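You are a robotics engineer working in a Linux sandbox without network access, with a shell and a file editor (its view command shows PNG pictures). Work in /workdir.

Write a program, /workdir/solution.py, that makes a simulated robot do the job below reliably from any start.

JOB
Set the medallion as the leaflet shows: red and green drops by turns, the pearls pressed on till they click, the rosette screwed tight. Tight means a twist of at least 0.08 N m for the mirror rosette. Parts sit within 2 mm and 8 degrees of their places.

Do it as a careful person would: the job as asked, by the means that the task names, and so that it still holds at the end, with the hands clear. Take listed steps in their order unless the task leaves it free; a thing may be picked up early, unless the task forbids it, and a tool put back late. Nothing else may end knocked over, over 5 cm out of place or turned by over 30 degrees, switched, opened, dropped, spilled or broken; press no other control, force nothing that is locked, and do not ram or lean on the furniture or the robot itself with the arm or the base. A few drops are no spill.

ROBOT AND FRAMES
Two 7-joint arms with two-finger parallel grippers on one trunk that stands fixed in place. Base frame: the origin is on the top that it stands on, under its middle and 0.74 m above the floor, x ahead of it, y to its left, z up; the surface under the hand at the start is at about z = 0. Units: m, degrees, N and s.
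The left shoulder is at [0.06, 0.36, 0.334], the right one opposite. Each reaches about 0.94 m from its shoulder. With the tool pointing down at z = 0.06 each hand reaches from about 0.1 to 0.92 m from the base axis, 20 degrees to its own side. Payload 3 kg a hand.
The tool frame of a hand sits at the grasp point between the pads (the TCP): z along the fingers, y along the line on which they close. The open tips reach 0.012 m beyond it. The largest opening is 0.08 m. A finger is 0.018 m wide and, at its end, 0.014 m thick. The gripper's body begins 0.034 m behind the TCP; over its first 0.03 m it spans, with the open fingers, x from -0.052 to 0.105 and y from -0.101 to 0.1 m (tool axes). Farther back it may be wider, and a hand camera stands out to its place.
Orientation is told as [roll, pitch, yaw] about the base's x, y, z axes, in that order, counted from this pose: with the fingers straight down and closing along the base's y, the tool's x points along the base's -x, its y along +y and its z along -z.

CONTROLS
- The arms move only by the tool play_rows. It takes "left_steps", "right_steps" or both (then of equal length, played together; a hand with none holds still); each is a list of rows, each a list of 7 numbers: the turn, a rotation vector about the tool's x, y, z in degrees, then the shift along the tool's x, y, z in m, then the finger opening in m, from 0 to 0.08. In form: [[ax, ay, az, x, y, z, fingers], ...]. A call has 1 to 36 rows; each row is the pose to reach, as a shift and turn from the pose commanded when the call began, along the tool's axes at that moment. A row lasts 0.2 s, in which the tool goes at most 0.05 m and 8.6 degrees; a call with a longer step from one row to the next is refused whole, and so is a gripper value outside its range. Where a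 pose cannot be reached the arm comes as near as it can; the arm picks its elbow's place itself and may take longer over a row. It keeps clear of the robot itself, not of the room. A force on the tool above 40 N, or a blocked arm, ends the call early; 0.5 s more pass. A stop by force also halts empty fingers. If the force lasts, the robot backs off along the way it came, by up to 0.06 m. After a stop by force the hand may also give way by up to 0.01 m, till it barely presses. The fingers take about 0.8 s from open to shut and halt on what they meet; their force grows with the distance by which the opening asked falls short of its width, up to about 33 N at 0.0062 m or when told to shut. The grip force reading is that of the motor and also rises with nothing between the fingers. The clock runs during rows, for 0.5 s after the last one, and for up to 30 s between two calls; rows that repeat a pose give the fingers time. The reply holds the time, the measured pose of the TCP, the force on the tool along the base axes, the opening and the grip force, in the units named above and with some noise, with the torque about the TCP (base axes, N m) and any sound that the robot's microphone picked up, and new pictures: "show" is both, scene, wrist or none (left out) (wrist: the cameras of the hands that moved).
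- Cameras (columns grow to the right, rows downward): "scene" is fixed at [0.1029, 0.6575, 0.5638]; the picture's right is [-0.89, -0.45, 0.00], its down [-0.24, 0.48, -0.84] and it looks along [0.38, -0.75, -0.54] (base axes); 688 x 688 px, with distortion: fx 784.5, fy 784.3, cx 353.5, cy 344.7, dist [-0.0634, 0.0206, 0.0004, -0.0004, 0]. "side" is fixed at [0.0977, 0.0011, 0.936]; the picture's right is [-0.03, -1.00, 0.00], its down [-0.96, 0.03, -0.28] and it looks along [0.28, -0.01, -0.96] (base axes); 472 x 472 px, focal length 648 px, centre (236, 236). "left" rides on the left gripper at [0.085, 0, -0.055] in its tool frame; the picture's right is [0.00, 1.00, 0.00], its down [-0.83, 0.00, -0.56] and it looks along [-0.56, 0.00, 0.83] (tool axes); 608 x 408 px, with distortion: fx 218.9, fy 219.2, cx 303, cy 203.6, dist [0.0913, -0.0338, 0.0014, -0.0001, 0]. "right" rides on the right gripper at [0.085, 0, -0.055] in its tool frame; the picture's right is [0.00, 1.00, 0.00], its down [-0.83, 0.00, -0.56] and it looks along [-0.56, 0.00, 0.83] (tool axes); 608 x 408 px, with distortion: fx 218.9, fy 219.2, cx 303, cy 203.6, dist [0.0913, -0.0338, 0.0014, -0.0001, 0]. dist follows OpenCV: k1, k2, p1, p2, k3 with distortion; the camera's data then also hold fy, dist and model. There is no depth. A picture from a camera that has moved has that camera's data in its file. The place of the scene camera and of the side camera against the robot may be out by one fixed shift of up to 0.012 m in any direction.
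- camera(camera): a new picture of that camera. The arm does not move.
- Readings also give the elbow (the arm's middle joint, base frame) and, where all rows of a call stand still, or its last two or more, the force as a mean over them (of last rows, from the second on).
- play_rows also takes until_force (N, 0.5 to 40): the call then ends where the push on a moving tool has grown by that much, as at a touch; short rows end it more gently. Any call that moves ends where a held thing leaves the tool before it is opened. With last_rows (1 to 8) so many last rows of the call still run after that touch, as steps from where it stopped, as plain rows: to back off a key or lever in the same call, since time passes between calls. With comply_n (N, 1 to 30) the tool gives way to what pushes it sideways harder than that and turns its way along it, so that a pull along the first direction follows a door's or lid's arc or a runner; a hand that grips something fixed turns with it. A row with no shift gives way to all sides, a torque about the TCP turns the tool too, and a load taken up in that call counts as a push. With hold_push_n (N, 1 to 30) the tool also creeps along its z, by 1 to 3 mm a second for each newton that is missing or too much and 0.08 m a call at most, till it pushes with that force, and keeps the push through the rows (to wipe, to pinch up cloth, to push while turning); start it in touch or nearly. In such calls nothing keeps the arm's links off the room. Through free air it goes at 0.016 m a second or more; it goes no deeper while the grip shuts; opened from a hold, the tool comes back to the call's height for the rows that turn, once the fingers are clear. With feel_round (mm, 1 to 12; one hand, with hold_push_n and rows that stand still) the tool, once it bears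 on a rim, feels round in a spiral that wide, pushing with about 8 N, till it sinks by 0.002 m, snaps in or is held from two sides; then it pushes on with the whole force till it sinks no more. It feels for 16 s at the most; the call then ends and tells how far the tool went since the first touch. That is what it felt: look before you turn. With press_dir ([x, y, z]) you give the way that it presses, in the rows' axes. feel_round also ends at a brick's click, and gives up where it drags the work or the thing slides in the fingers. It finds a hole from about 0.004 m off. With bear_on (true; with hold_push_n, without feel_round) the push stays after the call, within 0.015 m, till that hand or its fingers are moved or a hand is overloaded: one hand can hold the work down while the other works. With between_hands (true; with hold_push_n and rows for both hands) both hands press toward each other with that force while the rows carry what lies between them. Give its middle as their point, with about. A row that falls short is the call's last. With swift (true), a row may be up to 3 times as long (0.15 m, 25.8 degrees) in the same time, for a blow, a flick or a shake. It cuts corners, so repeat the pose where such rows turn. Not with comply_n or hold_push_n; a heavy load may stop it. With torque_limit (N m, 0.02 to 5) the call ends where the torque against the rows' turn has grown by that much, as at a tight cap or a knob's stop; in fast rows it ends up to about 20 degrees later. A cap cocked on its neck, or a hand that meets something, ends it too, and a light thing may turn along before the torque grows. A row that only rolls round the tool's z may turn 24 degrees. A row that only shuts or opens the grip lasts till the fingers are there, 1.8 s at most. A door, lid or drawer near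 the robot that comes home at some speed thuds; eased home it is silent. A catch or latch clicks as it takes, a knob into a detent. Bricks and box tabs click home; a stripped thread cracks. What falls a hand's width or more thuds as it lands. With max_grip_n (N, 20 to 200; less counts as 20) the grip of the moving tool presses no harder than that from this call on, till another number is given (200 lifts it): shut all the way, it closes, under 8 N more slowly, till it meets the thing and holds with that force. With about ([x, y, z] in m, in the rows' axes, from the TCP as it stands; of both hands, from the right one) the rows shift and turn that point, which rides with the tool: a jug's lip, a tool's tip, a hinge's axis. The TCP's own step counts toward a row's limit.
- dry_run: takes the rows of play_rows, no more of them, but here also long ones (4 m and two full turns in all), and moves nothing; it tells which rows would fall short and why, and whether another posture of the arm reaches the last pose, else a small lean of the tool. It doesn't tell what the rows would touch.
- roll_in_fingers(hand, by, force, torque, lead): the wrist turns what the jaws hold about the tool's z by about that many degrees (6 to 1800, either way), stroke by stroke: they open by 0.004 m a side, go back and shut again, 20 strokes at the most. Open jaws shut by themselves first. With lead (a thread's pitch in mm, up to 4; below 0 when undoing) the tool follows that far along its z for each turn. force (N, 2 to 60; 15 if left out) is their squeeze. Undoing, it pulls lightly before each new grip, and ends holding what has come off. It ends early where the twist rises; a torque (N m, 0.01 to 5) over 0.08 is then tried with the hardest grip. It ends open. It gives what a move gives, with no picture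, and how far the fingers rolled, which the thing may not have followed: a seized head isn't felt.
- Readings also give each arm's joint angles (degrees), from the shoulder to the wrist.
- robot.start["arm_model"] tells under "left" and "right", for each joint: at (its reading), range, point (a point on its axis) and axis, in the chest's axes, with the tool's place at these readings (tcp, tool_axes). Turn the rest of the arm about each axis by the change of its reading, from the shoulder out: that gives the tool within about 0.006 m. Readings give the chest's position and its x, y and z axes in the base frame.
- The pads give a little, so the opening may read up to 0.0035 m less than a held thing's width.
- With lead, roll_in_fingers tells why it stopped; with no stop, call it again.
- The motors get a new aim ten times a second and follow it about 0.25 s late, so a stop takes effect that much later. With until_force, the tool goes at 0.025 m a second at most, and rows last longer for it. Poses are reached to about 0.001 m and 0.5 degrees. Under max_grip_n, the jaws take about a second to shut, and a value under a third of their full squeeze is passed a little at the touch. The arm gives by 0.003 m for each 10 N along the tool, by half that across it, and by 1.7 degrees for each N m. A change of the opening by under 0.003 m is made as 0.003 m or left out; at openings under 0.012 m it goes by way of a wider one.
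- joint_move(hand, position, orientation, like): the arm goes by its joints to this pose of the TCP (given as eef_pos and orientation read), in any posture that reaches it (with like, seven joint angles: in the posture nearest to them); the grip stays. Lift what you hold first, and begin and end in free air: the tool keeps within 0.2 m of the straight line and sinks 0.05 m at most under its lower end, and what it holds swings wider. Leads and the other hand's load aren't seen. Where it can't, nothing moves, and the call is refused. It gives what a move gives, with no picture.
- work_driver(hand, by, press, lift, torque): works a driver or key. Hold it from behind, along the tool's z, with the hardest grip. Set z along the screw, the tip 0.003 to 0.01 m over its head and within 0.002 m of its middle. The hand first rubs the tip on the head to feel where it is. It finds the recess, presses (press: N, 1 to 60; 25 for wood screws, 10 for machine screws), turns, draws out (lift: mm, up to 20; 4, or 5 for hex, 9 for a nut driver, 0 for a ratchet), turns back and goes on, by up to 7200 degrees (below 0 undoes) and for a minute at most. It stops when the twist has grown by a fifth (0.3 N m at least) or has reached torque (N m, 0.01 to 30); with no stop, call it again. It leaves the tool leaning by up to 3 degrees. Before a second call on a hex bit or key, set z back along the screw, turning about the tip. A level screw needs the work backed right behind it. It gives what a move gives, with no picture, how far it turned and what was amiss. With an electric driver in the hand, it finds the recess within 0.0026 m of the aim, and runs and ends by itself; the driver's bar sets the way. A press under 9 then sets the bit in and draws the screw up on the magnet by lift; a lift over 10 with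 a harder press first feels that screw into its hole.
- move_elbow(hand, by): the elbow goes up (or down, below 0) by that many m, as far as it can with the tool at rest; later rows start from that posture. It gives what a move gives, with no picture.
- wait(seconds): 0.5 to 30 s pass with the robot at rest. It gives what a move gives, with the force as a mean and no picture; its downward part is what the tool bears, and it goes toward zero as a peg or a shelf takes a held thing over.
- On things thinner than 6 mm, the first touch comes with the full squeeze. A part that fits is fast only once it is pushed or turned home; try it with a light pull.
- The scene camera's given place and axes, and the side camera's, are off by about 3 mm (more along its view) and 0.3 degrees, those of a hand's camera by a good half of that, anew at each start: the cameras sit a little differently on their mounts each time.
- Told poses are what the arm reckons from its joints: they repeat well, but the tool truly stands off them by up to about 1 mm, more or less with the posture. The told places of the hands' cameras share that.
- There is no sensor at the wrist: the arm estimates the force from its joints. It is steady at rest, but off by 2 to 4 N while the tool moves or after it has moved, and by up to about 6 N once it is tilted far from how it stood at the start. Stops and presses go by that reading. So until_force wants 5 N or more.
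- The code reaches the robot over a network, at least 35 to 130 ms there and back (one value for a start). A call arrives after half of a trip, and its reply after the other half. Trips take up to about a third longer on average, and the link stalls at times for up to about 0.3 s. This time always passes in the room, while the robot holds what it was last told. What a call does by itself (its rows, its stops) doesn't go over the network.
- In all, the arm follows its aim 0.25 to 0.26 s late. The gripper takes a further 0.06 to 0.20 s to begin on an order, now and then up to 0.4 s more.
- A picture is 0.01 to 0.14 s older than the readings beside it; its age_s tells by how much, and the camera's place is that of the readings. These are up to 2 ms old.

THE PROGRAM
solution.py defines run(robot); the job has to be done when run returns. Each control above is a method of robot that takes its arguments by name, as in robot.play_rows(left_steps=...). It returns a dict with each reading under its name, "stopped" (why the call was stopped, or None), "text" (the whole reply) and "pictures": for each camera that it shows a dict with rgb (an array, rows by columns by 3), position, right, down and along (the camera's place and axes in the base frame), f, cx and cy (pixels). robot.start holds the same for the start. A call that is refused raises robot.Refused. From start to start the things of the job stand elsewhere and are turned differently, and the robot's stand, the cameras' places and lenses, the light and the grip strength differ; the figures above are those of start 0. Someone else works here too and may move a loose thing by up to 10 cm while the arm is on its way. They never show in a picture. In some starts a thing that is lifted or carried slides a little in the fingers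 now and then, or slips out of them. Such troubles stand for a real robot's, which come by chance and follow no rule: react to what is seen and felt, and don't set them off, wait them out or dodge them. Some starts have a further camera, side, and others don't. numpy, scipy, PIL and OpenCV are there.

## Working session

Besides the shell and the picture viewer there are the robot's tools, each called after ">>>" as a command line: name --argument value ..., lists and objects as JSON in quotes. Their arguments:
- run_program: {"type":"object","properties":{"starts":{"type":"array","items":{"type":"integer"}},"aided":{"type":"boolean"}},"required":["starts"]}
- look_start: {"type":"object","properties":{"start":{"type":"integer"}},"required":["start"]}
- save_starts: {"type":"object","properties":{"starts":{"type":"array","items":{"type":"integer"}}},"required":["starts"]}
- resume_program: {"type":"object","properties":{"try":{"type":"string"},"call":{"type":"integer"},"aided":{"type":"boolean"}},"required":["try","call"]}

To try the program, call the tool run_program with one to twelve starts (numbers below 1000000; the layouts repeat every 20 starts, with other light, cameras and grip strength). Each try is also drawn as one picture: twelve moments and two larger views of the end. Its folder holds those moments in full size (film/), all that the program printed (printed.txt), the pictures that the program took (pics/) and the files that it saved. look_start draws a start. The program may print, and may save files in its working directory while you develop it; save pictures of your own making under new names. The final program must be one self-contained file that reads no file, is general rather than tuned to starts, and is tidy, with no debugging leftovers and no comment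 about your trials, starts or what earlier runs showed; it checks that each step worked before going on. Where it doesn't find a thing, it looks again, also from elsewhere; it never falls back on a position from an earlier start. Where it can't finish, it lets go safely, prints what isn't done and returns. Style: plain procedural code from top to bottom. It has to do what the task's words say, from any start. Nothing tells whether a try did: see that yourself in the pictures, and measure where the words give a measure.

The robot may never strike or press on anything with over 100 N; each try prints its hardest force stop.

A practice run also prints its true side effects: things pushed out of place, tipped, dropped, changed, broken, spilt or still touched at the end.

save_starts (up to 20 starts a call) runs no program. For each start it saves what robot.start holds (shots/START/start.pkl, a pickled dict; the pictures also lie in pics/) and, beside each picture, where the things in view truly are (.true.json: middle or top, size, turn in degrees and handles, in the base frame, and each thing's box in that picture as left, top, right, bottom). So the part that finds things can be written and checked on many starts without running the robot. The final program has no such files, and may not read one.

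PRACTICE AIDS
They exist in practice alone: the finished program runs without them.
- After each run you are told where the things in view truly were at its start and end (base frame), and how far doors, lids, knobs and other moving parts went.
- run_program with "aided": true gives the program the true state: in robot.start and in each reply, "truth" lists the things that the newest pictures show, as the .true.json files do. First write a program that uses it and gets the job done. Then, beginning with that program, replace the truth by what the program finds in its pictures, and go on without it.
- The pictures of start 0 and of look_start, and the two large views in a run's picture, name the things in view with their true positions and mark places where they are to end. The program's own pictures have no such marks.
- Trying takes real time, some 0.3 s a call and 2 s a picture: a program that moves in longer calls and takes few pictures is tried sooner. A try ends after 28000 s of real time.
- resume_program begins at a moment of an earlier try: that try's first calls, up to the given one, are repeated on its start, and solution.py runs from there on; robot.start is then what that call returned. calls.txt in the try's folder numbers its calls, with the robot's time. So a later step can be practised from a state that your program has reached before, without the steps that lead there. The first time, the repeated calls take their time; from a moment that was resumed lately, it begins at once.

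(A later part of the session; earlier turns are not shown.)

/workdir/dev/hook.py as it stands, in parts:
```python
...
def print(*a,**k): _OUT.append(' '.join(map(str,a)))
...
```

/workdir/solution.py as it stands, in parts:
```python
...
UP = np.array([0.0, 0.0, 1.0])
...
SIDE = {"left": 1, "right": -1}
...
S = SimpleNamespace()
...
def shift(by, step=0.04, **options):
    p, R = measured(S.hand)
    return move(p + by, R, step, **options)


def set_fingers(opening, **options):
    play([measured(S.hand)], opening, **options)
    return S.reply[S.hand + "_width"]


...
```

```bash
cd /workdir && cat > dev/x_tw.py <<'EOF'

def run(robot):
    S.robot, S.reply, S.snaps = robot, robot.start, 0
    S.hand = min(SIDE, key=lambda h: robot.start[h+'_eef_pos'][2]); h=S.hand
    S.opening = {hand: robot.start[hand+'_width'] for hand in SIDE}
    set_fingers(0.0)
    S.reply=robot.play_rows(**{h+'_steps':[[0,0,2*t,0,0,0,0] for t in range(1,28)]})
    print(S.reply[h+'_orientation'],S.reply['text'][-120:])
    set_fingers(0.05); shift(UP*0.1)
EOF
cat src/*.py dev/x_tw.py > solution.py
```

```text
(no output)
```

>>> resume_program --try "023_start115" --call 801 --aided true

```text
start 115: the program ran to its end; ended at 1228 s after 4 calls; force stops 0; side effects: none; picture: runs/026_start115/film.png
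truly, at the start (base frame, m): red drop stone middle [0.483, -0.13, 0.012], turned -138.0 degrees; green drop stone middle [0.245, -0.175, 0.017], turned -141.0 degrees; red drop stone middle [0.318, 0.191, 0.017], turned 154.0 degrees; green drop stone middle [0.483, -0.011, 0.012], turned -33.0 degrees; red drop stone middle [0.366, -0.221, 0.017], turned -172.0 degrees; green drop stone middle [0.489, -0.221, 0.007], turned -30.0 degrees; half drilled pearl middle [0.35, 0.155, 0.017], turned 90.0 degrees; half drilled pearl middle [0.35, 0.062, 0.017], turned -86.0 degrees; half drilled pearl middle [0.224, 0.143, 0.007], turned 1.0 degrees; half drilled pearl middle [0.346, -0.136, 0.017], turned -62.0 degrees; half drilled pearl middle [0.282, -0.297, 0.007], turned -141.0 degrees; half drilled pearl middle [0.219, -0.076, 0.007], turned 35.0 degrees; mirror rosette middle [0.437, -0.181, 0.022], turned 171.0 degrees; medallion leaflet middle [0.618, -0.034, 0.133], turned -90.0 degrees; pink kurti middle [0.375, -0.573, 0.032], its own corners (two of the hem, then the upper outer ends) [[0.37, -0.494, 0.001], [0.378, -0.566, 0.001], [0.276, -0.622, 0.001], [0.451, -0.518, 0.001]], the middle of its top edge [0.352, -0.657, 0.005], 20% lying open; medallion frame middle [0.37, -0.04, 0.026], turned -90.0 degrees
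truly, at the end (base frame, m): red drop stone middle [0.4, -0.045, 0.041], turned -9.0 degrees; green drop stone middle [0.38, -0.067, 0.041], turned -70.0 degrees; red drop stone middle [0.361, -0.013, 0.041], turned 108.0 degrees; green drop stone middle [0.342, -0.035, 0.041], turned 171.0 degrees; red drop stone middle [0.352, -0.063, 0.041], turned -128.0 degrees; green drop stone middle [0.389, -0.018, 0.041], turned 49.0 degrees; half drilled pearl middle [0.321, -0.058, 0.043], turned 51.0 degrees; half drilled pearl middle [0.421, -0.023, 0.043], turned -156.0 degrees; half drilled pearl middle [0.33, -0.006, 0.043], turned -55.0 degrees; half drilled pearl middle [0.38, 0.012, 0.043], turned -58.0 degrees; half drilled pearl middle [0.411, -0.075, 0.043], turned 105.0 degrees; half drilled pearl middle [0.361, -0.093, 0.043], turned 112.0 degrees; mirror rosette middle [0.371, -0.04, 0.046], turned 150.0 degrees; medallion frame middle [0.371, -0.04, 0.026], turned -130.0 degrees; blue setting board middle [0.355, -0.04, 0.009], turned -90.0 degrees; teal end bead middle [0.335, 0.511, 0.01], turned 90.0 degrees
[0.2, 0.0, -92.1] z of: [30.0, -360.0]
chest position: [0.0, -0.0, 0.3339]
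chest axes: [[1.0, 0.0, 0.0], [0.0, 1.0, 0.0], [0.0, 0.0, 1.0]]
```

```bash
cd /workdir && ls && wc -l src/*.py && cat src/1_base.py src/2_shapes.py src/3_room.py
```

```text
dev
pics
runs
shots
solution.py
src
start0
v
   82 src/1_base.py
  116 src/2_shapes.py
   81 src/3_room.py
  216 src/4_motion.py
  192 src/5_sight.py
  188 src/6_parts.py
  175 src/7_survey.py
  159 src/8_grasp.py
  501 src/9_job.py
 1710 total
"""Set the medallion: three red drops, three green drops, six pearls, then the rosette.

Units are metres, degrees and newtons; places are in the base frame unless said otherwise.
A pose is a place p and a matrix R whose columns are the axes.
"""
from types import SimpleNamespace

import cv2
import numpy as np
from scipy.optimize import least_squares
from scipy.spatial import ConvexHull
from scipy.spatial.transform import Rotation

MM = 0.001
UP = np.array([0.0, 0.0, 1.0])
FINGERS_DOWN = np.diag([-1.0, 1.0, -1.0])
SIDE = {"left": 1, "right": -1}
SHOULDER = {"left": np.array([0.06, 0.36]), "right": np.array([0.06, -0.36])}
DROPS = ("red", "green")
LENS = np.array([0.085, 0.0, -0.055])

# What is known of the robot and the room; run() fills it.
S = SimpleNamespace()


# ---------------------------------------------------------------- geometry

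def unit(v):
    v = np.asarray(v, float)
    return v / np.maximum(np.linalg.norm(v, axis=-1, keepdims=True), 1e-12)


def heading(degrees):
    a = np.radians(degrees)
    return np.stack([np.cos(a), np.sin(a), 0 * a], -1)


def bearing(v):
    return np.degrees(np.arctan2(v[..., 1], v[..., 0]))


def wrap(degrees):
    return (degrees + 180) % 360 - 180


def angle_between(a, b):
    return np.degrees(np.arccos(np.clip(np.sum(unit(a) * unit(b), -1), -1, 1)))


def turn(rotation_vector):
    return Rotation.from_rotvec(np.radians(rotation_vector)).as_matrix()


def turn_between(R, Q):
    """The rotation vector, along R's axes, that takes R to Q."""
    return Rotation.from_matrix(R.T @ Q).as_rotvec(degrees=True)


def swing(a, b):
    """The shortest rotation vector that takes direction a to direction b."""
    return unit(np.cross(a, b)) * angle_between(a, b)[..., None]


def tool_axes(yaw, pitch=0.0, roll=0.0):
    """Fingers down, turned by yaw; a pitch below zero lowers the camera's side."""
    angles = np.stack(np.broadcast_arrays(roll, pitch, yaw), -1)
    return Rotation.from_euler("xyz", angles, degrees=True).as_matrix() @ FINGERS_DOWN


def lean_and_yaw(R):
    lean = swing(-UP, R[:, 2])
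    return lean, bearing((turn(-lean) @ R @ FINGERS_DOWN)[:, 0])


def lattice(*axes):
    return np.stack(np.meshgrid(*axes, indexing="ij"), -1).reshape(-1, len(axes)).astype(float)


def box_skin(low, high, step):
    """Points on the faces of a box."""
    points = lattice(*[np.linspace(a, b, int(np.ceil((b - a) / step)) + 1) for a, b in zip(low, high)])
    return points[(np.isclose(points, low) | np.isclose(points, high)).any(1)]


# ---------------------------------------------------------------- the things of the job (sizes in mm)

def circle(radius, count=24):
    return radius * heading(np.arange(count) * 360 / count)[:, :2]


def drop_outline(grow=0.0):
    """A drop from above, anticlockwise, with its round end toward +x."""
    arc = (8.45 + grow) * heading(np.linspace(-105, 105, 11))[:, :2] + [5.5, 0]
    return np.vstack([arc, [[-14 - grow, 1.6 + 0.7 * grow], [-14 - grow, -1.6 - 0.7 * grow]]])


def stack(*layers):
    return np.vstack([np.column_stack([outline, np.full(len(outline), z)]) for outline, z in layers]) * MM


def along_line(a, b, step):
    count = int(np.linalg.norm(b - a) / step) + 1
    return a + (b - a) * ((np.arange(count) + 0.5) / count)[:, None]


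def hidden_by(planes, points, directions):
    """Whether the rays from the points pass through the convex piece that the planes bound."""
    slope = directions @ planes[:, :3].T
    depth = points @ planes[:, :3].T + planes[:, 3] + 0.1 * MM
    reach = -depth / np.where(abs(slope) < 1e-9, 1e-9, slope)
    enter = np.where(slope < 0, reach, 0).max(-1)
    return np.where(slope >= 0, reach, 1).min(-1) > np.maximum(enter, 0)


def make_shape(pieces, holds):
    """A part made of convex pieces, each a colour and its corners, with the lines (middle, direction) to grip it on."""
    rng = np.random.default_rng(0)
    shape = SimpleNamespace(colours=[colour for colour, _ in pieces], planes=[])
    skin, ridges = [], []
    for index, (_, corners) in enumerate(pieces):
        hull = ConvexHull(corners)
        triangles, normals = corners[hull.simplices], hull.equations[:, :3]
        shape.planes.append(np.unique(hull.equations.round(6), axis=0))
        areas = np.linalg.norm(np.cross(*(triangles[:, 1:] - triangles[:, :1]).swapaxes(0, 1)), axis=1) / 2
        faces = rng.choice(len(areas), int(areas.sum() / (0.25 * MM) ** 2), p=areas / areas.sum())
        points = np.einsum("ij,ijk->ik", rng.dirichlet([1, 1, 1], len(faces)), triangles[faces])
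        skin.append(np.column_stack([points, normals[faces], np.full(len(faces), index)]))
        for face, corner in np.ndindex(len(areas), 3):
            other = hull.neighbors[face, corner]
            if other > face and normals[face] @ normals[other] < 0.9995:
                a, b = np.delete(triangles[face], corner, 0)
                ridges += [[*point, *unit(b - a), *normals[face], *normals[other]] for point in along_line(a, b, 0.8 * MM)]
    skin = np.vstack(skin)
    outside = skin[:, :3] + 0.3 * MM * skin[:, 3:6]
    skin = skin[np.all([(outside @ planes[:, :3].T + planes[:, 3]).max(1) > 0 for planes in shape.planes], 0)]
    shape.skin, shape.ridges = skin[:, :3], np.array(ridges)
    shape.hull = np.vstack([corners for _, corners in pieces])
    shape.bottom = -shape.hull[:, 2].min()

    gap, picks = np.full(len(skin), np.inf), [0]
    while len(picks) < 400:
        gap = np.minimum(gap, np.linalg.norm(shape.skin - shape.skin[picks[-1]], axis=1))
        picks.append(gap.argmax())
    shape.spots, shape.normals, shape.piece = skin[picks, :3], skin[picks, 3:6], skin[picks, 6].astype(int)
    shape.spot_area = len(skin) * 0.25 ** 2 / len(picks)
    shape.in_sight = np.array([~np.any([hidden_by(planes, shape.spots, way) for planes in shape.planes], 0)
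                               for way in DIRECTIONS])
    shape.hold_middles = np.array([middle for middle, _ in holds]) * MM
    shape.hold_lines = unit([direction for _, direction in holds])
    return shape


def drop_shape(colour):
    cup = stack((drop_outline(-0.9), -6.5), (drop_outline(), -5.5), (drop_outline(), 0.5))
    holds = [((5.5, 0, 1), (0, 1, 0)), ((0, 0, -0.5), (1, 0, 0)), ((2, 0, 0), UP)]
    return make_shape([("gold", cup), (colour, GEM)], holds)


def pearl_shape():
    ball = stack(*[(circle(np.sqrt(62 - z * z), 18), z) for z in (-5.7, -4, -2, 0, 2, 4, 5.7, 7, 7.8)])
    return make_shape([("white", ball)], [((0, 0, 0), way) for way in DIRECTIONS if abs(way[2]) < 0.7] + [((0, 0, 1), UP)])


def rosette_shape():
    pieces = [("brass", stack((circle(9), -12), (circle(9), 0))), ("brass", stack((circle(18.3), 0), (circle(18.3), 10))),
              ("mirror", stack((circle(15.8), 10), (circle(15), 11.7)))]
    return make_shape(pieces, [((0, 0, 5.5), heading(a)) for a in range(0, 180, 5)] + [((0, 0, 0), UP)])


def frame_relief():
    """The frame's upper side; the origin is on the middle of the gold plate and +x points at a pin."""
    spots = lattice(*[np.arange(-73, 73, 0.6)] * 2)
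    spots = spots[np.hypot(*spots.T) < 73]
    radius = np.hypot(*spots.T)
    heights = np.interp(radius, [62, 66, 73], [0, -3, -9])
    near_pin = heading(wrap(6 * bearing(spots)) / 6)[:, :2] * radius[:, None]
    near_seat = heading(wrap(6 * (bearing(spots) - 30)) / 6)[:, :2] * radius[:, None] - [SEAT_RADIUS / MM, 0]
    outer, inner = [ConvexHull(drop_outline(grow)).equations for grow in (2.1, 0.6)]
    inside = [(near_seat @ sides[:, :2].T + sides[:, 2]).max(1) < 0 for sides in (outer, inner)]
    heights[inside[0] & ~inside[1]] = 4
    heights[(np.hypot(near_pin[:, 0] - PIN_RADIUS / MM, near_pin[:, 1]) < 1.2) | (radius < 2.2)] = 8
    return np.column_stack([spots, heights]) * MM


def spread_directions(count):
    z = 1 - (2 * np.arange(count) + 1) / count
    return heading(137.508 * np.arange(count)) * np.sqrt(1 - z * z)[:, None] + UP * z[:, None]


BOARD_TOP, PLATE_TOP = 0.010, 0.034
BOARD_CORNERS = stack(([(120, 240), (-120, 240), (-120, -240), (120, -240)], 10))
BOARD_PINS = stack(([(67, -131), (0, -136), (-70, -201), (-85, -56), (-5, 129), (-6, 194), (-71, 194)], 17.5))
SEAT_RADIUS, PIN_RADIUS, PEARL_RADIUS = 0.029, 0.053, 0.00775
PEARL_FLAT = 0.835  # how far the flat round its hole lies from a pearl's middle, in radii
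GEM = stack((drop_outline(-0.4), 0.5), (drop_outline(-0.4), 3.0), (drop_outline(-0.4) * 0.55 + [1.0, 0], 6.5))
DIRECTIONS = spread_directions(200)
SHAPES = {"red": drop_shape("red"), "green": drop_shape("green"), "pearl": pearl_shape(), "rosette": rosette_shape()}
FRAME_RELIEF = frame_relief()


# ---------------------------------------------------------------- the room as a map of heights

MAP_CORNER = np.array([0.0, -0.6])
MAP_SHAPE = (800, 1200)


def hand_skin():
    """Points on the shut hand, in the tool frame, and how far each moves as the fingers open."""
    finger = np.vstack([box_skin((-9, 0, -6), (9, 14.3, 12), 3), box_skin((-10, 0, -16), (10, 20, -11), 5),
                        box_skin((-11, 0, -34), (11, 26, -20), 7)])
    body = np.vstack([box_skin((-21, -103, -45), (21, 103, -34), 8), box_skin((-32, -104, -100), (32, 104, -42), 16),
                      box_skin((-53, -17, -88), (-28, 17, -44), 12), box_skin((30, -17, -90), (106, 17, -42), 12),
                      box_skin((-55, -55, -280), (55, 55, -110), 55)])
    sides = np.repeat([0.5, -0.5, 0], [len(finger), len(finger), len(body)])
    return np.vstack([finger, finger * [1, -1, 1], body]) * MM, sides[:, None] * [0, 1, 0]


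HAND_SKIN, HAND_SPREAD = hand_skin()


def hand_points(opening):
    return HAND_SKIN + np.asarray(opening)[..., None, None] * HAND_SPREAD


def map_cells(points):
    cells = np.rint((points[..., :2] - MAP_CORNER) / MM).astype(int)
    return np.clip(cells[..., 0], 0, MAP_SHAPE[0] - 1), np.clip(cells[..., 1], 0, MAP_SHAPE[1] - 1)


def raise_outline(heights, outline, top):
    cells = np.rint((outline[:, 1::-1] - MAP_CORNER[::-1]) / MM * 16).astype(np.int32)
    layer = cv2.fillPoly(np.zeros(MAP_SHAPE, np.float32), [cells], float(top), shift=4)
    np.maximum(heights, layer, out=heights)


def raise_points(heights, points):
    np.maximum.at(heights, map_cells(points), points[:, 2])


def seat_pose(seat):
    """The pose of a part that sits home in this seat."""
    R = S.frame.R @ turn(UP * seat.angle)
    return S.frame.p + R[:, 0] * seat.radius + UP * (SHAPES[seat.kind].bottom + 2 * MM * (seat.kind == "pearl")), R


def ground_map():
    """Heights of all but the parts."""
    heights = S.fixtures.copy()
    if S.frame is not None:
        raise_points(heights, placed(FRAME_RELIEF, S.frame.p, S.frame.R))
    return heights


def room_map(without=None):
    """Heights of all but what is held."""
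    heights = ground_map()
    for seat in S.seats:
        if seat.filled:
            raise_points(heights, placed(SHAPES[seat.kind].skin, *seat_pose(seat)))
    for part in S.parts:
        if part is not without and part is not S.held:
            raise_points(heights, placed(SHAPES[part.kind].skin, part.p, part.R))
    return heights


def widened(heights, margin):
    """The map with every thing grown sideways by margin."""
    size = 2 * int(round(margin / MM)) + 1
    return cv2.dilate(heights, cv2.getStructuringElement(cv2.MORPH_ELLIPSE, (size, size)))


def headroom(heights, points):
    """How far each set of points could sink before it meets the map."""
    return (points[..., 2] - heights[map_cells(points)]).min(-1)


def placed(points, p, R):
    """Points of a body at one pose, or at each of many."""
    return points @ np.swapaxes(R, -1, -2) + np.asarray(p)[..., None, :]
```

```bash
cd /workdir && cat src/4_motion.py src/5_sight.py
```

```text
# ---------------------------------------------------------------- moving the arms

SAFE_HEIGHT = 0.058  # above this, nothing but what is on the map stands in the hand's way
CEILING = 0.29  # above this, the wrist may meet what hangs on the wall
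MIDDLE = np.array([0.37, 0.0, 0.0])
CRUISES = (0, 0.1), (0, 0.14), (0.07, 0.14), (0.14, 0.18)  # how far toward the middle, and how high


def measured(hand):
    roll, pitch, yaw = S.reply[hand + "_orientation"]
    return np.array(S.reply[hand + "_eef_pos"]), tool_axes(yaw, pitch, roll)


def held_pose():
    (p, R), (q, Q) = measured(S.hand), S.held.in_hand
    return p + R @ q, R @ Q


def rows_for(poses):
    """Rows count from the measured pose, so that each call makes good what the last one missed."""
    p0, R0 = measured(S.hand)
    return [[*map(float, turn_between(R0, R)), *map(float, R0.T @ (p - p0)), float(S.opening[S.hand])] for p, R in poses]


def play(poses, opening=None, **options):
    """Play the poses as rows of the working hand. True if it got to the last one."""
    if opening is not None:
        S.opening[S.hand] = np.clip(opening, 0, 0.08)
    for first in range(0, len(poses), 36):
        batch = poses[first:first + 36]
        S.reply = S.robot.play_rows(**{S.hand + "_steps": rows_for(batch)}, **options)
        S.snaps += "snap" in S.reply["text"] or "click" in S.reply["text"]
        p, R = measured(S.hand)
        missed = np.linalg.norm(p - batch[-1][0]) > 12 * MM or np.linalg.norm(turn_between(R, batch[-1][1])) > 3
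        if S.reply["stopped"] or "short" in S.reply["text"] or missed:
            return False
    return True


def line(start, end, step=0.04):
    """Rows along the straight way between two poses."""
    (p, R), (q, Q) = start, end
    rotation = turn_between(R, Q)
    count = int(max(np.linalg.norm(q - p) / step, np.linalg.norm(rotation) / 7.5)) + 1
    return [(p + (q - p) * t, R @ turn(rotation * t)) for t in np.arange(1, count + 1) / count]


def move(p, R, step=0.04, **options):
    return play(line(measured(S.hand), (p, R), step), **options)


def shift(by, step=0.04, **options):
    p, R = measured(S.hand)
    return move(p + by, R, step, **options)


def set_fingers(opening, **options):
    play([measured(S.hand)], opening, **options)
    return S.reply[S.hand + "_width"]


def wrist_twist(p, yaw):
    """How far the last joint stands from the middle of its range when the elbow is up and the fingers point down."""
    return wrap(SIDE[S.hand] * (yaw - bearing(p[..., :2] - SHOULDER[S.hand])) + 45)


def strain(p, R):
    """How awkward poses are for the working arm: by the twist of its wrist, by its reach and by nearness to the robot."""
    twist = abs(wrist_twist(p, bearing(R[..., 1]) - 90))
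    stretch = abs(np.linalg.norm((p - 0.2 * R[..., 2])[..., :2] - SHOULDER[S.hand], axis=-1) - 0.55)
    tips = placed(np.array([[0, 0, 0], [0.1, 0, -0.06], [0, 0.1, -0.06], [0, -0.1, -0.06], [0, 0, -0.25]]), p, R)
    gaps = np.linalg.norm(tips[..., None, :2] - [SHOULDER["left"], SHOULDER["right"], [0, 0]], axis=-1).min(-1)
    crowding = np.max([0.135, 0.135, 0.135, 0.135, 0.195] - gaps, -1)
    return (twist / 400 + np.maximum(twist - 125, 0) / 15 + np.maximum(stretch - 0.21, 0) / 0.05
            + np.maximum(stretch - 0.235, 0) / 0.004 + np.maximum(crowding, 0) / 0.005)


def arm_pose(joints):
    """Where the working arm's tool stands at one set of joint angles, or at each of many."""
    model = S.robot.start["arm_model"][S.hand]
    p, R = np.array(S.robot.start["chest position"]), Rotation.identity()
    for axis, point, change in zip(model["axis"], np.array(model["point"]), np.transpose(joints - model["at"])):
        Q = Rotation.from_rotvec(np.multiply.outer(change, axis), degrees=True)
        p, R = p + R.apply(point - Q.apply(point)), R * Q
    return p + R.apply(model["tcp"]), R.as_matrix() @ np.transpose(model["tool_axes"])


def posture(p, R):
    """Joint angles that reach a pose with the elbow as nearly straight up as may be; None if there are none."""
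    def misses(joints):
        q, Q = arm_pose(joints)
        return np.concatenate([(q - p) / MM, 3 * turn_between(R, Q), (joints - plain) * [0, 0, 0.02, 0, 0.004, 0, 0.002]])

    low, high = np.transpose(S.robot.start["arm_model"][S.hand]["range"]) + [[3], [-3]]
    low[[2, 4]], high[[2, 4]] = (-40, -142), (40, 142)
    plain = [-SIDE[S.hand] * bearing(p[:2] - SHOULDER[S.hand]), 10, 0, 130, 0, 40, wrist_twist(p, lean_and_yaw(R)[1]) - 45]
    for roll in (0, 110, -110):
        guess = plain + np.array([0, 0, 0, 0, roll, 0, -roll])
        guess[6] = wrap(guess[6] + 45) - 45
        fit = least_squares(misses, np.clip(guess, low + 1, high - 1), bounds=(low, high), ftol=1e-3, max_nfev=60)
        if np.linalg.norm(fit.fun[:6]) < 1:
            return fit.x
    return None


def cruise_pose(p, R, points, height):
    """The place over this one at which the points on the hand clear a height, drawn in or out to where the arm
    reaches; and its posture, or None.
    """
    p = p + UP * max(height - placed(points, p, R)[:, 2].min(), 0)
    outward = np.append(p[:2] - SHOULDER[S.hand], 0)
    for step in (0, 0.02, 0.04):
        place = p + unit(outward) * step * np.sign(0.5 - np.linalg.norm(outward))
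        joints = posture(place, R)
        if joints is not None:
            return place, joints
    return p, None


def in_reach(p, R):
    """Whether the working arm can come down on this pose without meeting the robot."""
    if posture(p, R) is None or cruise_pose(p, R, hand_points(0.04), 0.1)[1] is None:
        return False
    text = S.robot.dry_run(**{S.hand + "_steps": rows_for([(p, R)])})["text"]
    return "short" not in text or "another posture" in text


def route(start, end, points, heights):
    """Rows from pose to pose: up, over whatever stands between, and straight down."""
    (p, R), (q, Q) = start, end
    (lean0, yaw0), (lean1, yaw1) = lean_and_yaw(R), lean_and_yaw(Q)
    spin = wrap(yaw1 - yaw0)
    if abs(spin) > 30:
        sweep = wrap(bearing(q[:2] - SHOULDER[S.hand]) - bearing(p[:2] - SHOULDER[S.hand]))
        spin = sweep + SIDE[S.hand] * (wrist_twist(q, yaw1) - wrist_twist(p, yaw0))
    count = int(max(np.linalg.norm(q - p) / 0.01, (abs(spin) + np.linalg.norm(lean1 - lean0)) / 1.8)) // 4 * 4 + 4
    t = np.linspace(0, 1, count + 1)[:, None]
    places = p + (q - p) * t
    axes = turn(lean0 + (lean1 - lean0) * t) @ turn(UP * (yaw0 + spin * t)) @ FINGERS_DOWN
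    lowest = places[:, 2] - headroom(heights, placed(points, places, axes)) + 8 * MM
    way = [start]
    for k in range(0, count + 1, 4):
        way.append((np.append(places[k, :2], max(places[k, 2], lowest[max(k - 4, 0):k + 5].max())), axes[k]))
    way.append(end)
    moves = [(a, b) for a, b in zip(way, way[1:]) if np.linalg.norm(a[0] - b[0]) + np.abs(a[1] - b[1]).max() > 1e-6]
    return [row for a, b in moves for row in line(a, b, 0.042)] or [end]


def swing_over(p, R, points, heights):
    """Lift the hand and go by the joints to over a pose, or as near as there is room. Rows would let the elbow wander."""
    grown, (here, axes) = widened(heights, 0.01), measured(S.hand)
    for inward, height in CRUISES:
        start, goal = [place + unit((MIDDLE - place) * [1, 1, 0]) * inward for place in (here, p)]
        goal, joints = cruise_pose(goal, R, points, height)
        if joints is None:
            print("    NO POSTURE", p, R)
            continue
        if inward or placed(points, here, axes)[:, 2].min() < height - 0.01:
            play(route(measured(S.hand), (cruise_pose(start, axes, points, height)[0], axes), points, heights))
        way = arm_pose(np.linspace(S.reply[S.hand + "_joint angles"], joints, 40))
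        if headroom(grown, placed(points, *way)).min() > 0.02 and way[0][:, 2].max() < CEILING:
            angles = Rotation.from_matrix(R @ FINGERS_DOWN).as_euler("xyz", degrees=True)
            try:
                S.reply = S.robot.joint_move(hand=S.hand, position=goal.tolist(), orientation=angles.tolist(), like=joints.tolist())
                if abs(joints - S.reply[S.hand + "_joint angles"]).max() > 12:
                    print("    OTHER POSTURE", joints, S.reply[S.hand + "_joint angles"])
                return
            except S.robot.Refused as why:
                print("    JOINTS REFUSED", inward, goal * 1e3, joints, S.reply[S.hand + "_joint angles"])
        else:
            print("    NOT CLEAR", inward, height, headroom(grown, placed(points, *way)).min(), way[0][:, 2].max())


def travel(p, R, opening=None, **options):
    """Take the working hand and what it holds over everything to a pose.

    A part is carried low, so that it can't fall far. Low over the table the hand feels its way.
    """
    opening = S.opening[S.hand] if opening is None else opening
    points = hand_points(max(opening, S.reply[S.hand + "_width"]))
    if S.held is not None:
        points = np.vstack([points, placed(SHAPES[S.held.kind].hull, *S.held.in_hand)])
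    heights = np.maximum(widened(room_map(), 6 * MM), SAFE_HEIGHT - 8 * MM)
    here, axes = measured(S.hand)
    far = np.linalg.norm((p - here)[:2]) > 0.14 or np.linalg.norm(turn_between(axes, R)) > 25
    if (far and S.held is None) or abs(S.reply[S.hand + "_joint angles"][2]) > 50:
        swing_over(p, R, points, heights)
    rise = max(SAFE_HEIGHT - placed(points, p, R)[:, 2].min(), 0)
    rows = route(measured(S.hand), (p + UP * rise, R), points, heights)
    if rise < 3 * MM:
        return play(rows + [(p, R)], opening, **options)
    if play(rows, opening) and play(line(measured(S.hand), (p, R), 5 * MM) + [(p, R)], until_force=12, **options):
        return True
    if S.reply["stopped"]:
        shift(UP * 0.015)
    return False


def park():
    """Put the working hand aside, well over the table."""
    travel(np.array([0.39, SIDE[S.hand] * 0.5, 0.24]), tool_axes(-SIDE[S.hand] * 60))


def use(hand):
    if hand != S.hand:
        park()
        S.hand = hand


def look_from(p, R, opening=None):
    """The working hand's picture from this pose, or from as near to it as the hand gets."""
    if not travel(p, R, opening, show="wrist"):
        play([measured(S.hand)] * 2, show="wrist")
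    return make_view(S.hand)


# ---------------------------------------------------------------- pictures

def make_view(hand):
    """The newest picture of a hand's camera, with maps of how surely (-1 to 1) each pixel has each colour."""
    picture = S.reply["pictures"][hand]
    view = SimpleNamespace(hand=hand, lens=picture, tool=measured(hand), opening=S.reply[hand + "_width"])
    view.rgb = cv2.GaussianBlur(picture["rgb"].astype(np.float32), (0, 0), 0.7)
    red, green, blue = np.log(view.rgb + 6).transpose(2, 0, 1)
    u, v = red - green, blue - green
    lead = {"gold": np.minimum(-v - 0.85 * u - 0.31, u + 0.12), "red": u + 0.6 * v - 0.33,
            "green": np.minimum(-u - 0.06, -u - 0.35 * v - 0.15), "felt": np.minimum(v - 0.05, u + 0.4),
            "white": np.minimum(0.22 - np.hypot(u - 0.06, v + 0.1), 0.03)}
    view.colour = {name: np.clip(lead[name] / 0.1, -1, 1) for name in lead}
    coloured = np.maximum.reduce([lead[name] for name in ("red", "green", "felt")]) > 0
    view.colour["mirror"] = np.where(coloured, -0.5, 0.1).astype(np.float32)
    view.colour["brass"] = np.where(coloured, -1, np.maximum(view.colour["gold"], -0.3)).astype(np.float32)
    view.yellow = view.rgb[..., :2].min(2) - view.rgb[..., 2]
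    view.hue = {name: -100 * np.clip(lead[name], -0.3, 0.3) for name in DROPS}
    place_camera(view)
    return view


def place_camera(view):
    R, mount = view.tool[1], S.mount[view.hand]
    view.place = np.asarray(view.lens["position"]) + R @ mount[:3]
    view.axes = turn(R @ np.degrees(mount[3:])) @ np.stack([view.lens[k] for k in ("right", "down", "along")], 1)


def pixels(view, points):
    x, y, z = np.moveaxis(((points - view.place) @ view.axes).astype(np.float32), -1, 0)
    z = np.maximum(z, 0.01)
    x, y = x / z, y / z
    k1, k2, p1, p2 = map(float, view.lens["dist"][:4])
    r2 = np.minimum(x * x + y * y, 3.0)
    stretch = 1 + r2 * (k1 + k2 * r2)
    column = float(view.lens["f"]) * (x * stretch + 2 * p1 * x * y + p2 * (r2 + 2 * x * x)) + float(view.lens["cx"])
    row = float(view.lens["fy"]) * (y * stretch + p1 * (r2 + 2 * y * y) + 2 * p2 * x * y) + float(view.lens["cy"])
    return np.stack([column, row], -1)


def sample(image, where):
    """The image's values at these pixels; zero outside it."""
    flat = where.reshape(-1, 2).astype(np.float32)
    padded = np.vstack([flat, np.zeros((512 - len(flat) % 512, 2), np.float32)]).reshape(-1, 512, 2)
    values = cv2.remap(image, padded, None, cv2.INTER_LINEAR).reshape(-1, *image.shape[2:])
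    return values[:len(flat)].reshape(where.shape[:-1] + image.shape[2:])


def open_pixels(view):
    """1 where the camera sees past the hand and what it holds."""
    mask = np.zeros(view.rgb.shape[:2], np.float32)
    mask[4:385, 4:-4] = 1
    for side in (1, -1):
        for low, high in (((-10, 0, -8), (10, 15.5, 13)), ((-11, 2, -34), (12, 27, -8))):
            corners = (lattice(*zip(low, high)) * MM + [0, view.opening / 2, 0]) * [1, side, 1]
            outline = cv2.convexHull(pixels(view, placed(corners, *view.tool)))
            cv2.fillConvexPoly(mask, np.rint(outline).astype(np.int32), 0)
    return mask


def frame_pixels(view):
    """1 where the camera sees the frame."""
    mask = np.zeros(view.rgb.shape[:2], np.float32)
    if S.frame is not None:
        rim = pixels(view, S.frame.p + stack((circle(74), -10), (circle(67), 3)))
        cv2.fillConvexPoly(mask, np.rint(cv2.convexHull(rim)).astype(np.int32), 1)
    return mask


def in_sight(view, points, heights, start=3 * MM):
    """Which of the points no finger and nothing on the map hides."""
    steps = start + np.arange(20) ** 1.5 * MM
    rays = points[..., None, :] + unit(view.place - points)[..., None, :] * steps[:, None]
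    return (headroom(heights, rays) > -0.5 * MM) & (sample(open_pixels(view), pixels(view, points)) > 0.99)


# ---------------------------------------------------------------- fitting outlines to edges

EDGE_STEPS = np.arange(-7, 7.1, 0.5)


def edge_profiles(view, image, points, tangents):
    """Look across an outline for edges.

    Gives, for each point, by how many pixels it crosses the outline as it moves by a metre along x, y and z,
    and how much of an edge lies at each step across.
    """
    here = pixels(view, points)
    across = unit(pixels(view, points + tangents * MM) - here)[:, ::-1] * [-1, 1]
    rates = np.stack([np.sum((pixels(view, points + step) - here) * across, 1) for step in np.eye(3) * MM], 1) / MM
    spots = here[:, None] + across[:, None] * EDGE_STEPS[:, None]
    before, after = [sample(image, spots + across[:, None] * side) for side in (-0.7, 0.7)]
    rise = np.maximum(after - before, 0) if image.ndim == 2 else np.linalg.norm(after - before, axis=-1)
    strength = rise / np.hypot(rise.max(1, keepdims=True), 0.06 * sample(view.rgb, here).mean(1, keepdims=True) + 1)
    peaks = (strength >= np.roll(strength, 1, 1)) & (strength >= np.roll(strength, -1, 1))
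    crest = cv2.dilate(peaks.astype(np.float32), np.ones((1, 3))) if len(points) else peaks
    return rates, strength ** 2 * crest


def settle_on_edges(slopes, profiles, freedom, window=3.0, expected=0.0):
    """The change of the unknowns that brings the outline onto the edges, and how well it then fits (0 to 1).

    freedom is how far each unknown may well be from the change that is expected.
    """
    change, stiffness = np.zeros(slopes.shape[1]), 1 / np.asarray(freedom) ** 2
    for width in np.geomspace(window, 0.8, 14):
        weights = profiles * np.exp(-0.5 * ((EDGE_STEPS - (slopes @ change)[:, None]) / width) ** 2)
        mass = weights.sum(1)
        trust = slopes.T * (mass / (mass + 0.3))
        change = np.linalg.solve(trust @ slopes + np.diag(stiffness),
                                 trust @ (weights @ EDGE_STEPS / (mass + 1e-9)) + stiffness * expected)
    return change, np.sum(mass / (mass + 0.3)) / max(len(mass), 1)


def body_slopes(rates, points, middle):
    return np.hstack([rates, np.cross(points - middle, rates)])


def nudge(body, change):
    body.p, body.R = body.p + change[:3], turn(np.degrees(change[3:6])) @ body.R


def part_outline(view, kind, p, R):
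    """Points and tangents of the outlines that a part's pieces show to the camera."""
    if kind == "pearl":
        way = unit(view.place - p)
        sideways = turn(swing(UP, way)) @ heading(np.arange(0, 360, 6.0)).T
        dip = PEARL_RADIUS / np.linalg.norm(view.place - p)
        return p + PEARL_RADIUS * (sideways.T * np.sqrt(1 - dip ** 2) + way * dip), np.cross(way, sideways.T)
    shape = SHAPES[kind]
    points, tangents, normal, other = np.hsplit(shape.ridges, 4)
    ways = unit((view.place - p) @ R - points)
    keep = np.flatnonzero(np.sum(normal * ways, 1) * np.sum(other * ways, 1) < 0)
    keep = keep[~np.any([hidden_by(planes, points[keep], ways[keep]) for planes in shape.planes], 0)]
    return placed(points[keep], p, R), tangents[keep] @ R.T


# ---------------------------------------------------------------- the frame

def seat_outline(view, seat):
    """Points and tangents round what a seat shows: its part, or else its teal disc or dark floor."""
    p, R = seat_pose(seat)
    if seat.filled and seat.kind not in DROPS:
        return part_outline(view, seat.kind, p, R)
    if seat.filled:
        corners = placed(GEM, p, R)
        loop = corners[cv2.convexHull(pixels(view, corners), clockwise=True, returnPoints=False)[:, 0]]
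    else:
        loop = placed(stack((drop_outline(0.7), 1.3) if seat.kind in DROPS else (circle(5.5), 1.0)), [*p[:2], S.frame.p[2]], R)
    points, tangents = [], []
    for a, b in zip(loop, np.roll(loop, -1, 0)):
        wall_hides_floor = seat.kind in DROPS and not seat.filled and np.cross(b - a, view.place - a)[2] < 0
        side = along_line(a, b, 1.5 * MM) + UP * 1.3 * MM * wall_hides_floor
        points, tangents = points + list(side), tangents + [unit(b - a)] * len(side)
    return np.array(points), np.array(tangents)


def seat_edges(view, seat, heights):
    """The points of a seat's outline that the camera sees, with their edge profiles."""
    points, tangents = seat_outline(view, seat)
    keep = in_sight(view, points, heights)
    image = view.yellow if not seat.filled else view.hue[seat.kind] if seat.kind in DROPS else view.rgb
    return points[keep], *edge_profiles(view, image, points[keep], tangents[keep])


def fit_frame(views, calibrate=False):
    """Bring the frame onto its edges in the pictures. Gives how well it fits.

    With calibrate, pictures from all round also tell how their camera sits on its mount.
    """
    hand = views[0].hand
    for window in (4, 4, 1.5, 1.5):
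        slopes, profiles, heights = [], [], room_map()
        if S.held is not None:
            raise_points(heights, placed(SHAPES[S.held.kind].skin, *held_pose()))
        for view in views:
            edges = [seat_edges(view, seat, heights) for seat in S.seats if seat.kind != "rosette"]
            points, rates, profile = map(np.vstack, zip(*edges))
            by_mount = -body_slopes(rates, points, view.place).reshape(-1, 2, 3) @ view.tool[1]
            slopes.append(np.hstack([body_slopes(rates, points, S.frame.p), by_mount.reshape(-1, 6)]))
            profiles.append(profile)
        freedom = [0.01, 0.01, 1e-6 if calibrate else 0.001, 1e-6, 1e-6, 0.1]
        freedom += [0.003] * 3 + [0.005] * 3 if calibrate else [1e-7] * 6
        expected = np.concatenate([[0, 0, PLATE_TOP - S.frame.p[2], 0, 0, 0], -S.mount[hand] * calibrate])
        change, quality = settle_on_edges(np.vstack(slopes), np.vstack(profiles), freedom, window, expected)
        nudge(S.frame, change)
        S.mount[hand] = S.mount[hand] + change[6:]
        for view in views:
            place_camera(view)
    return quality
```

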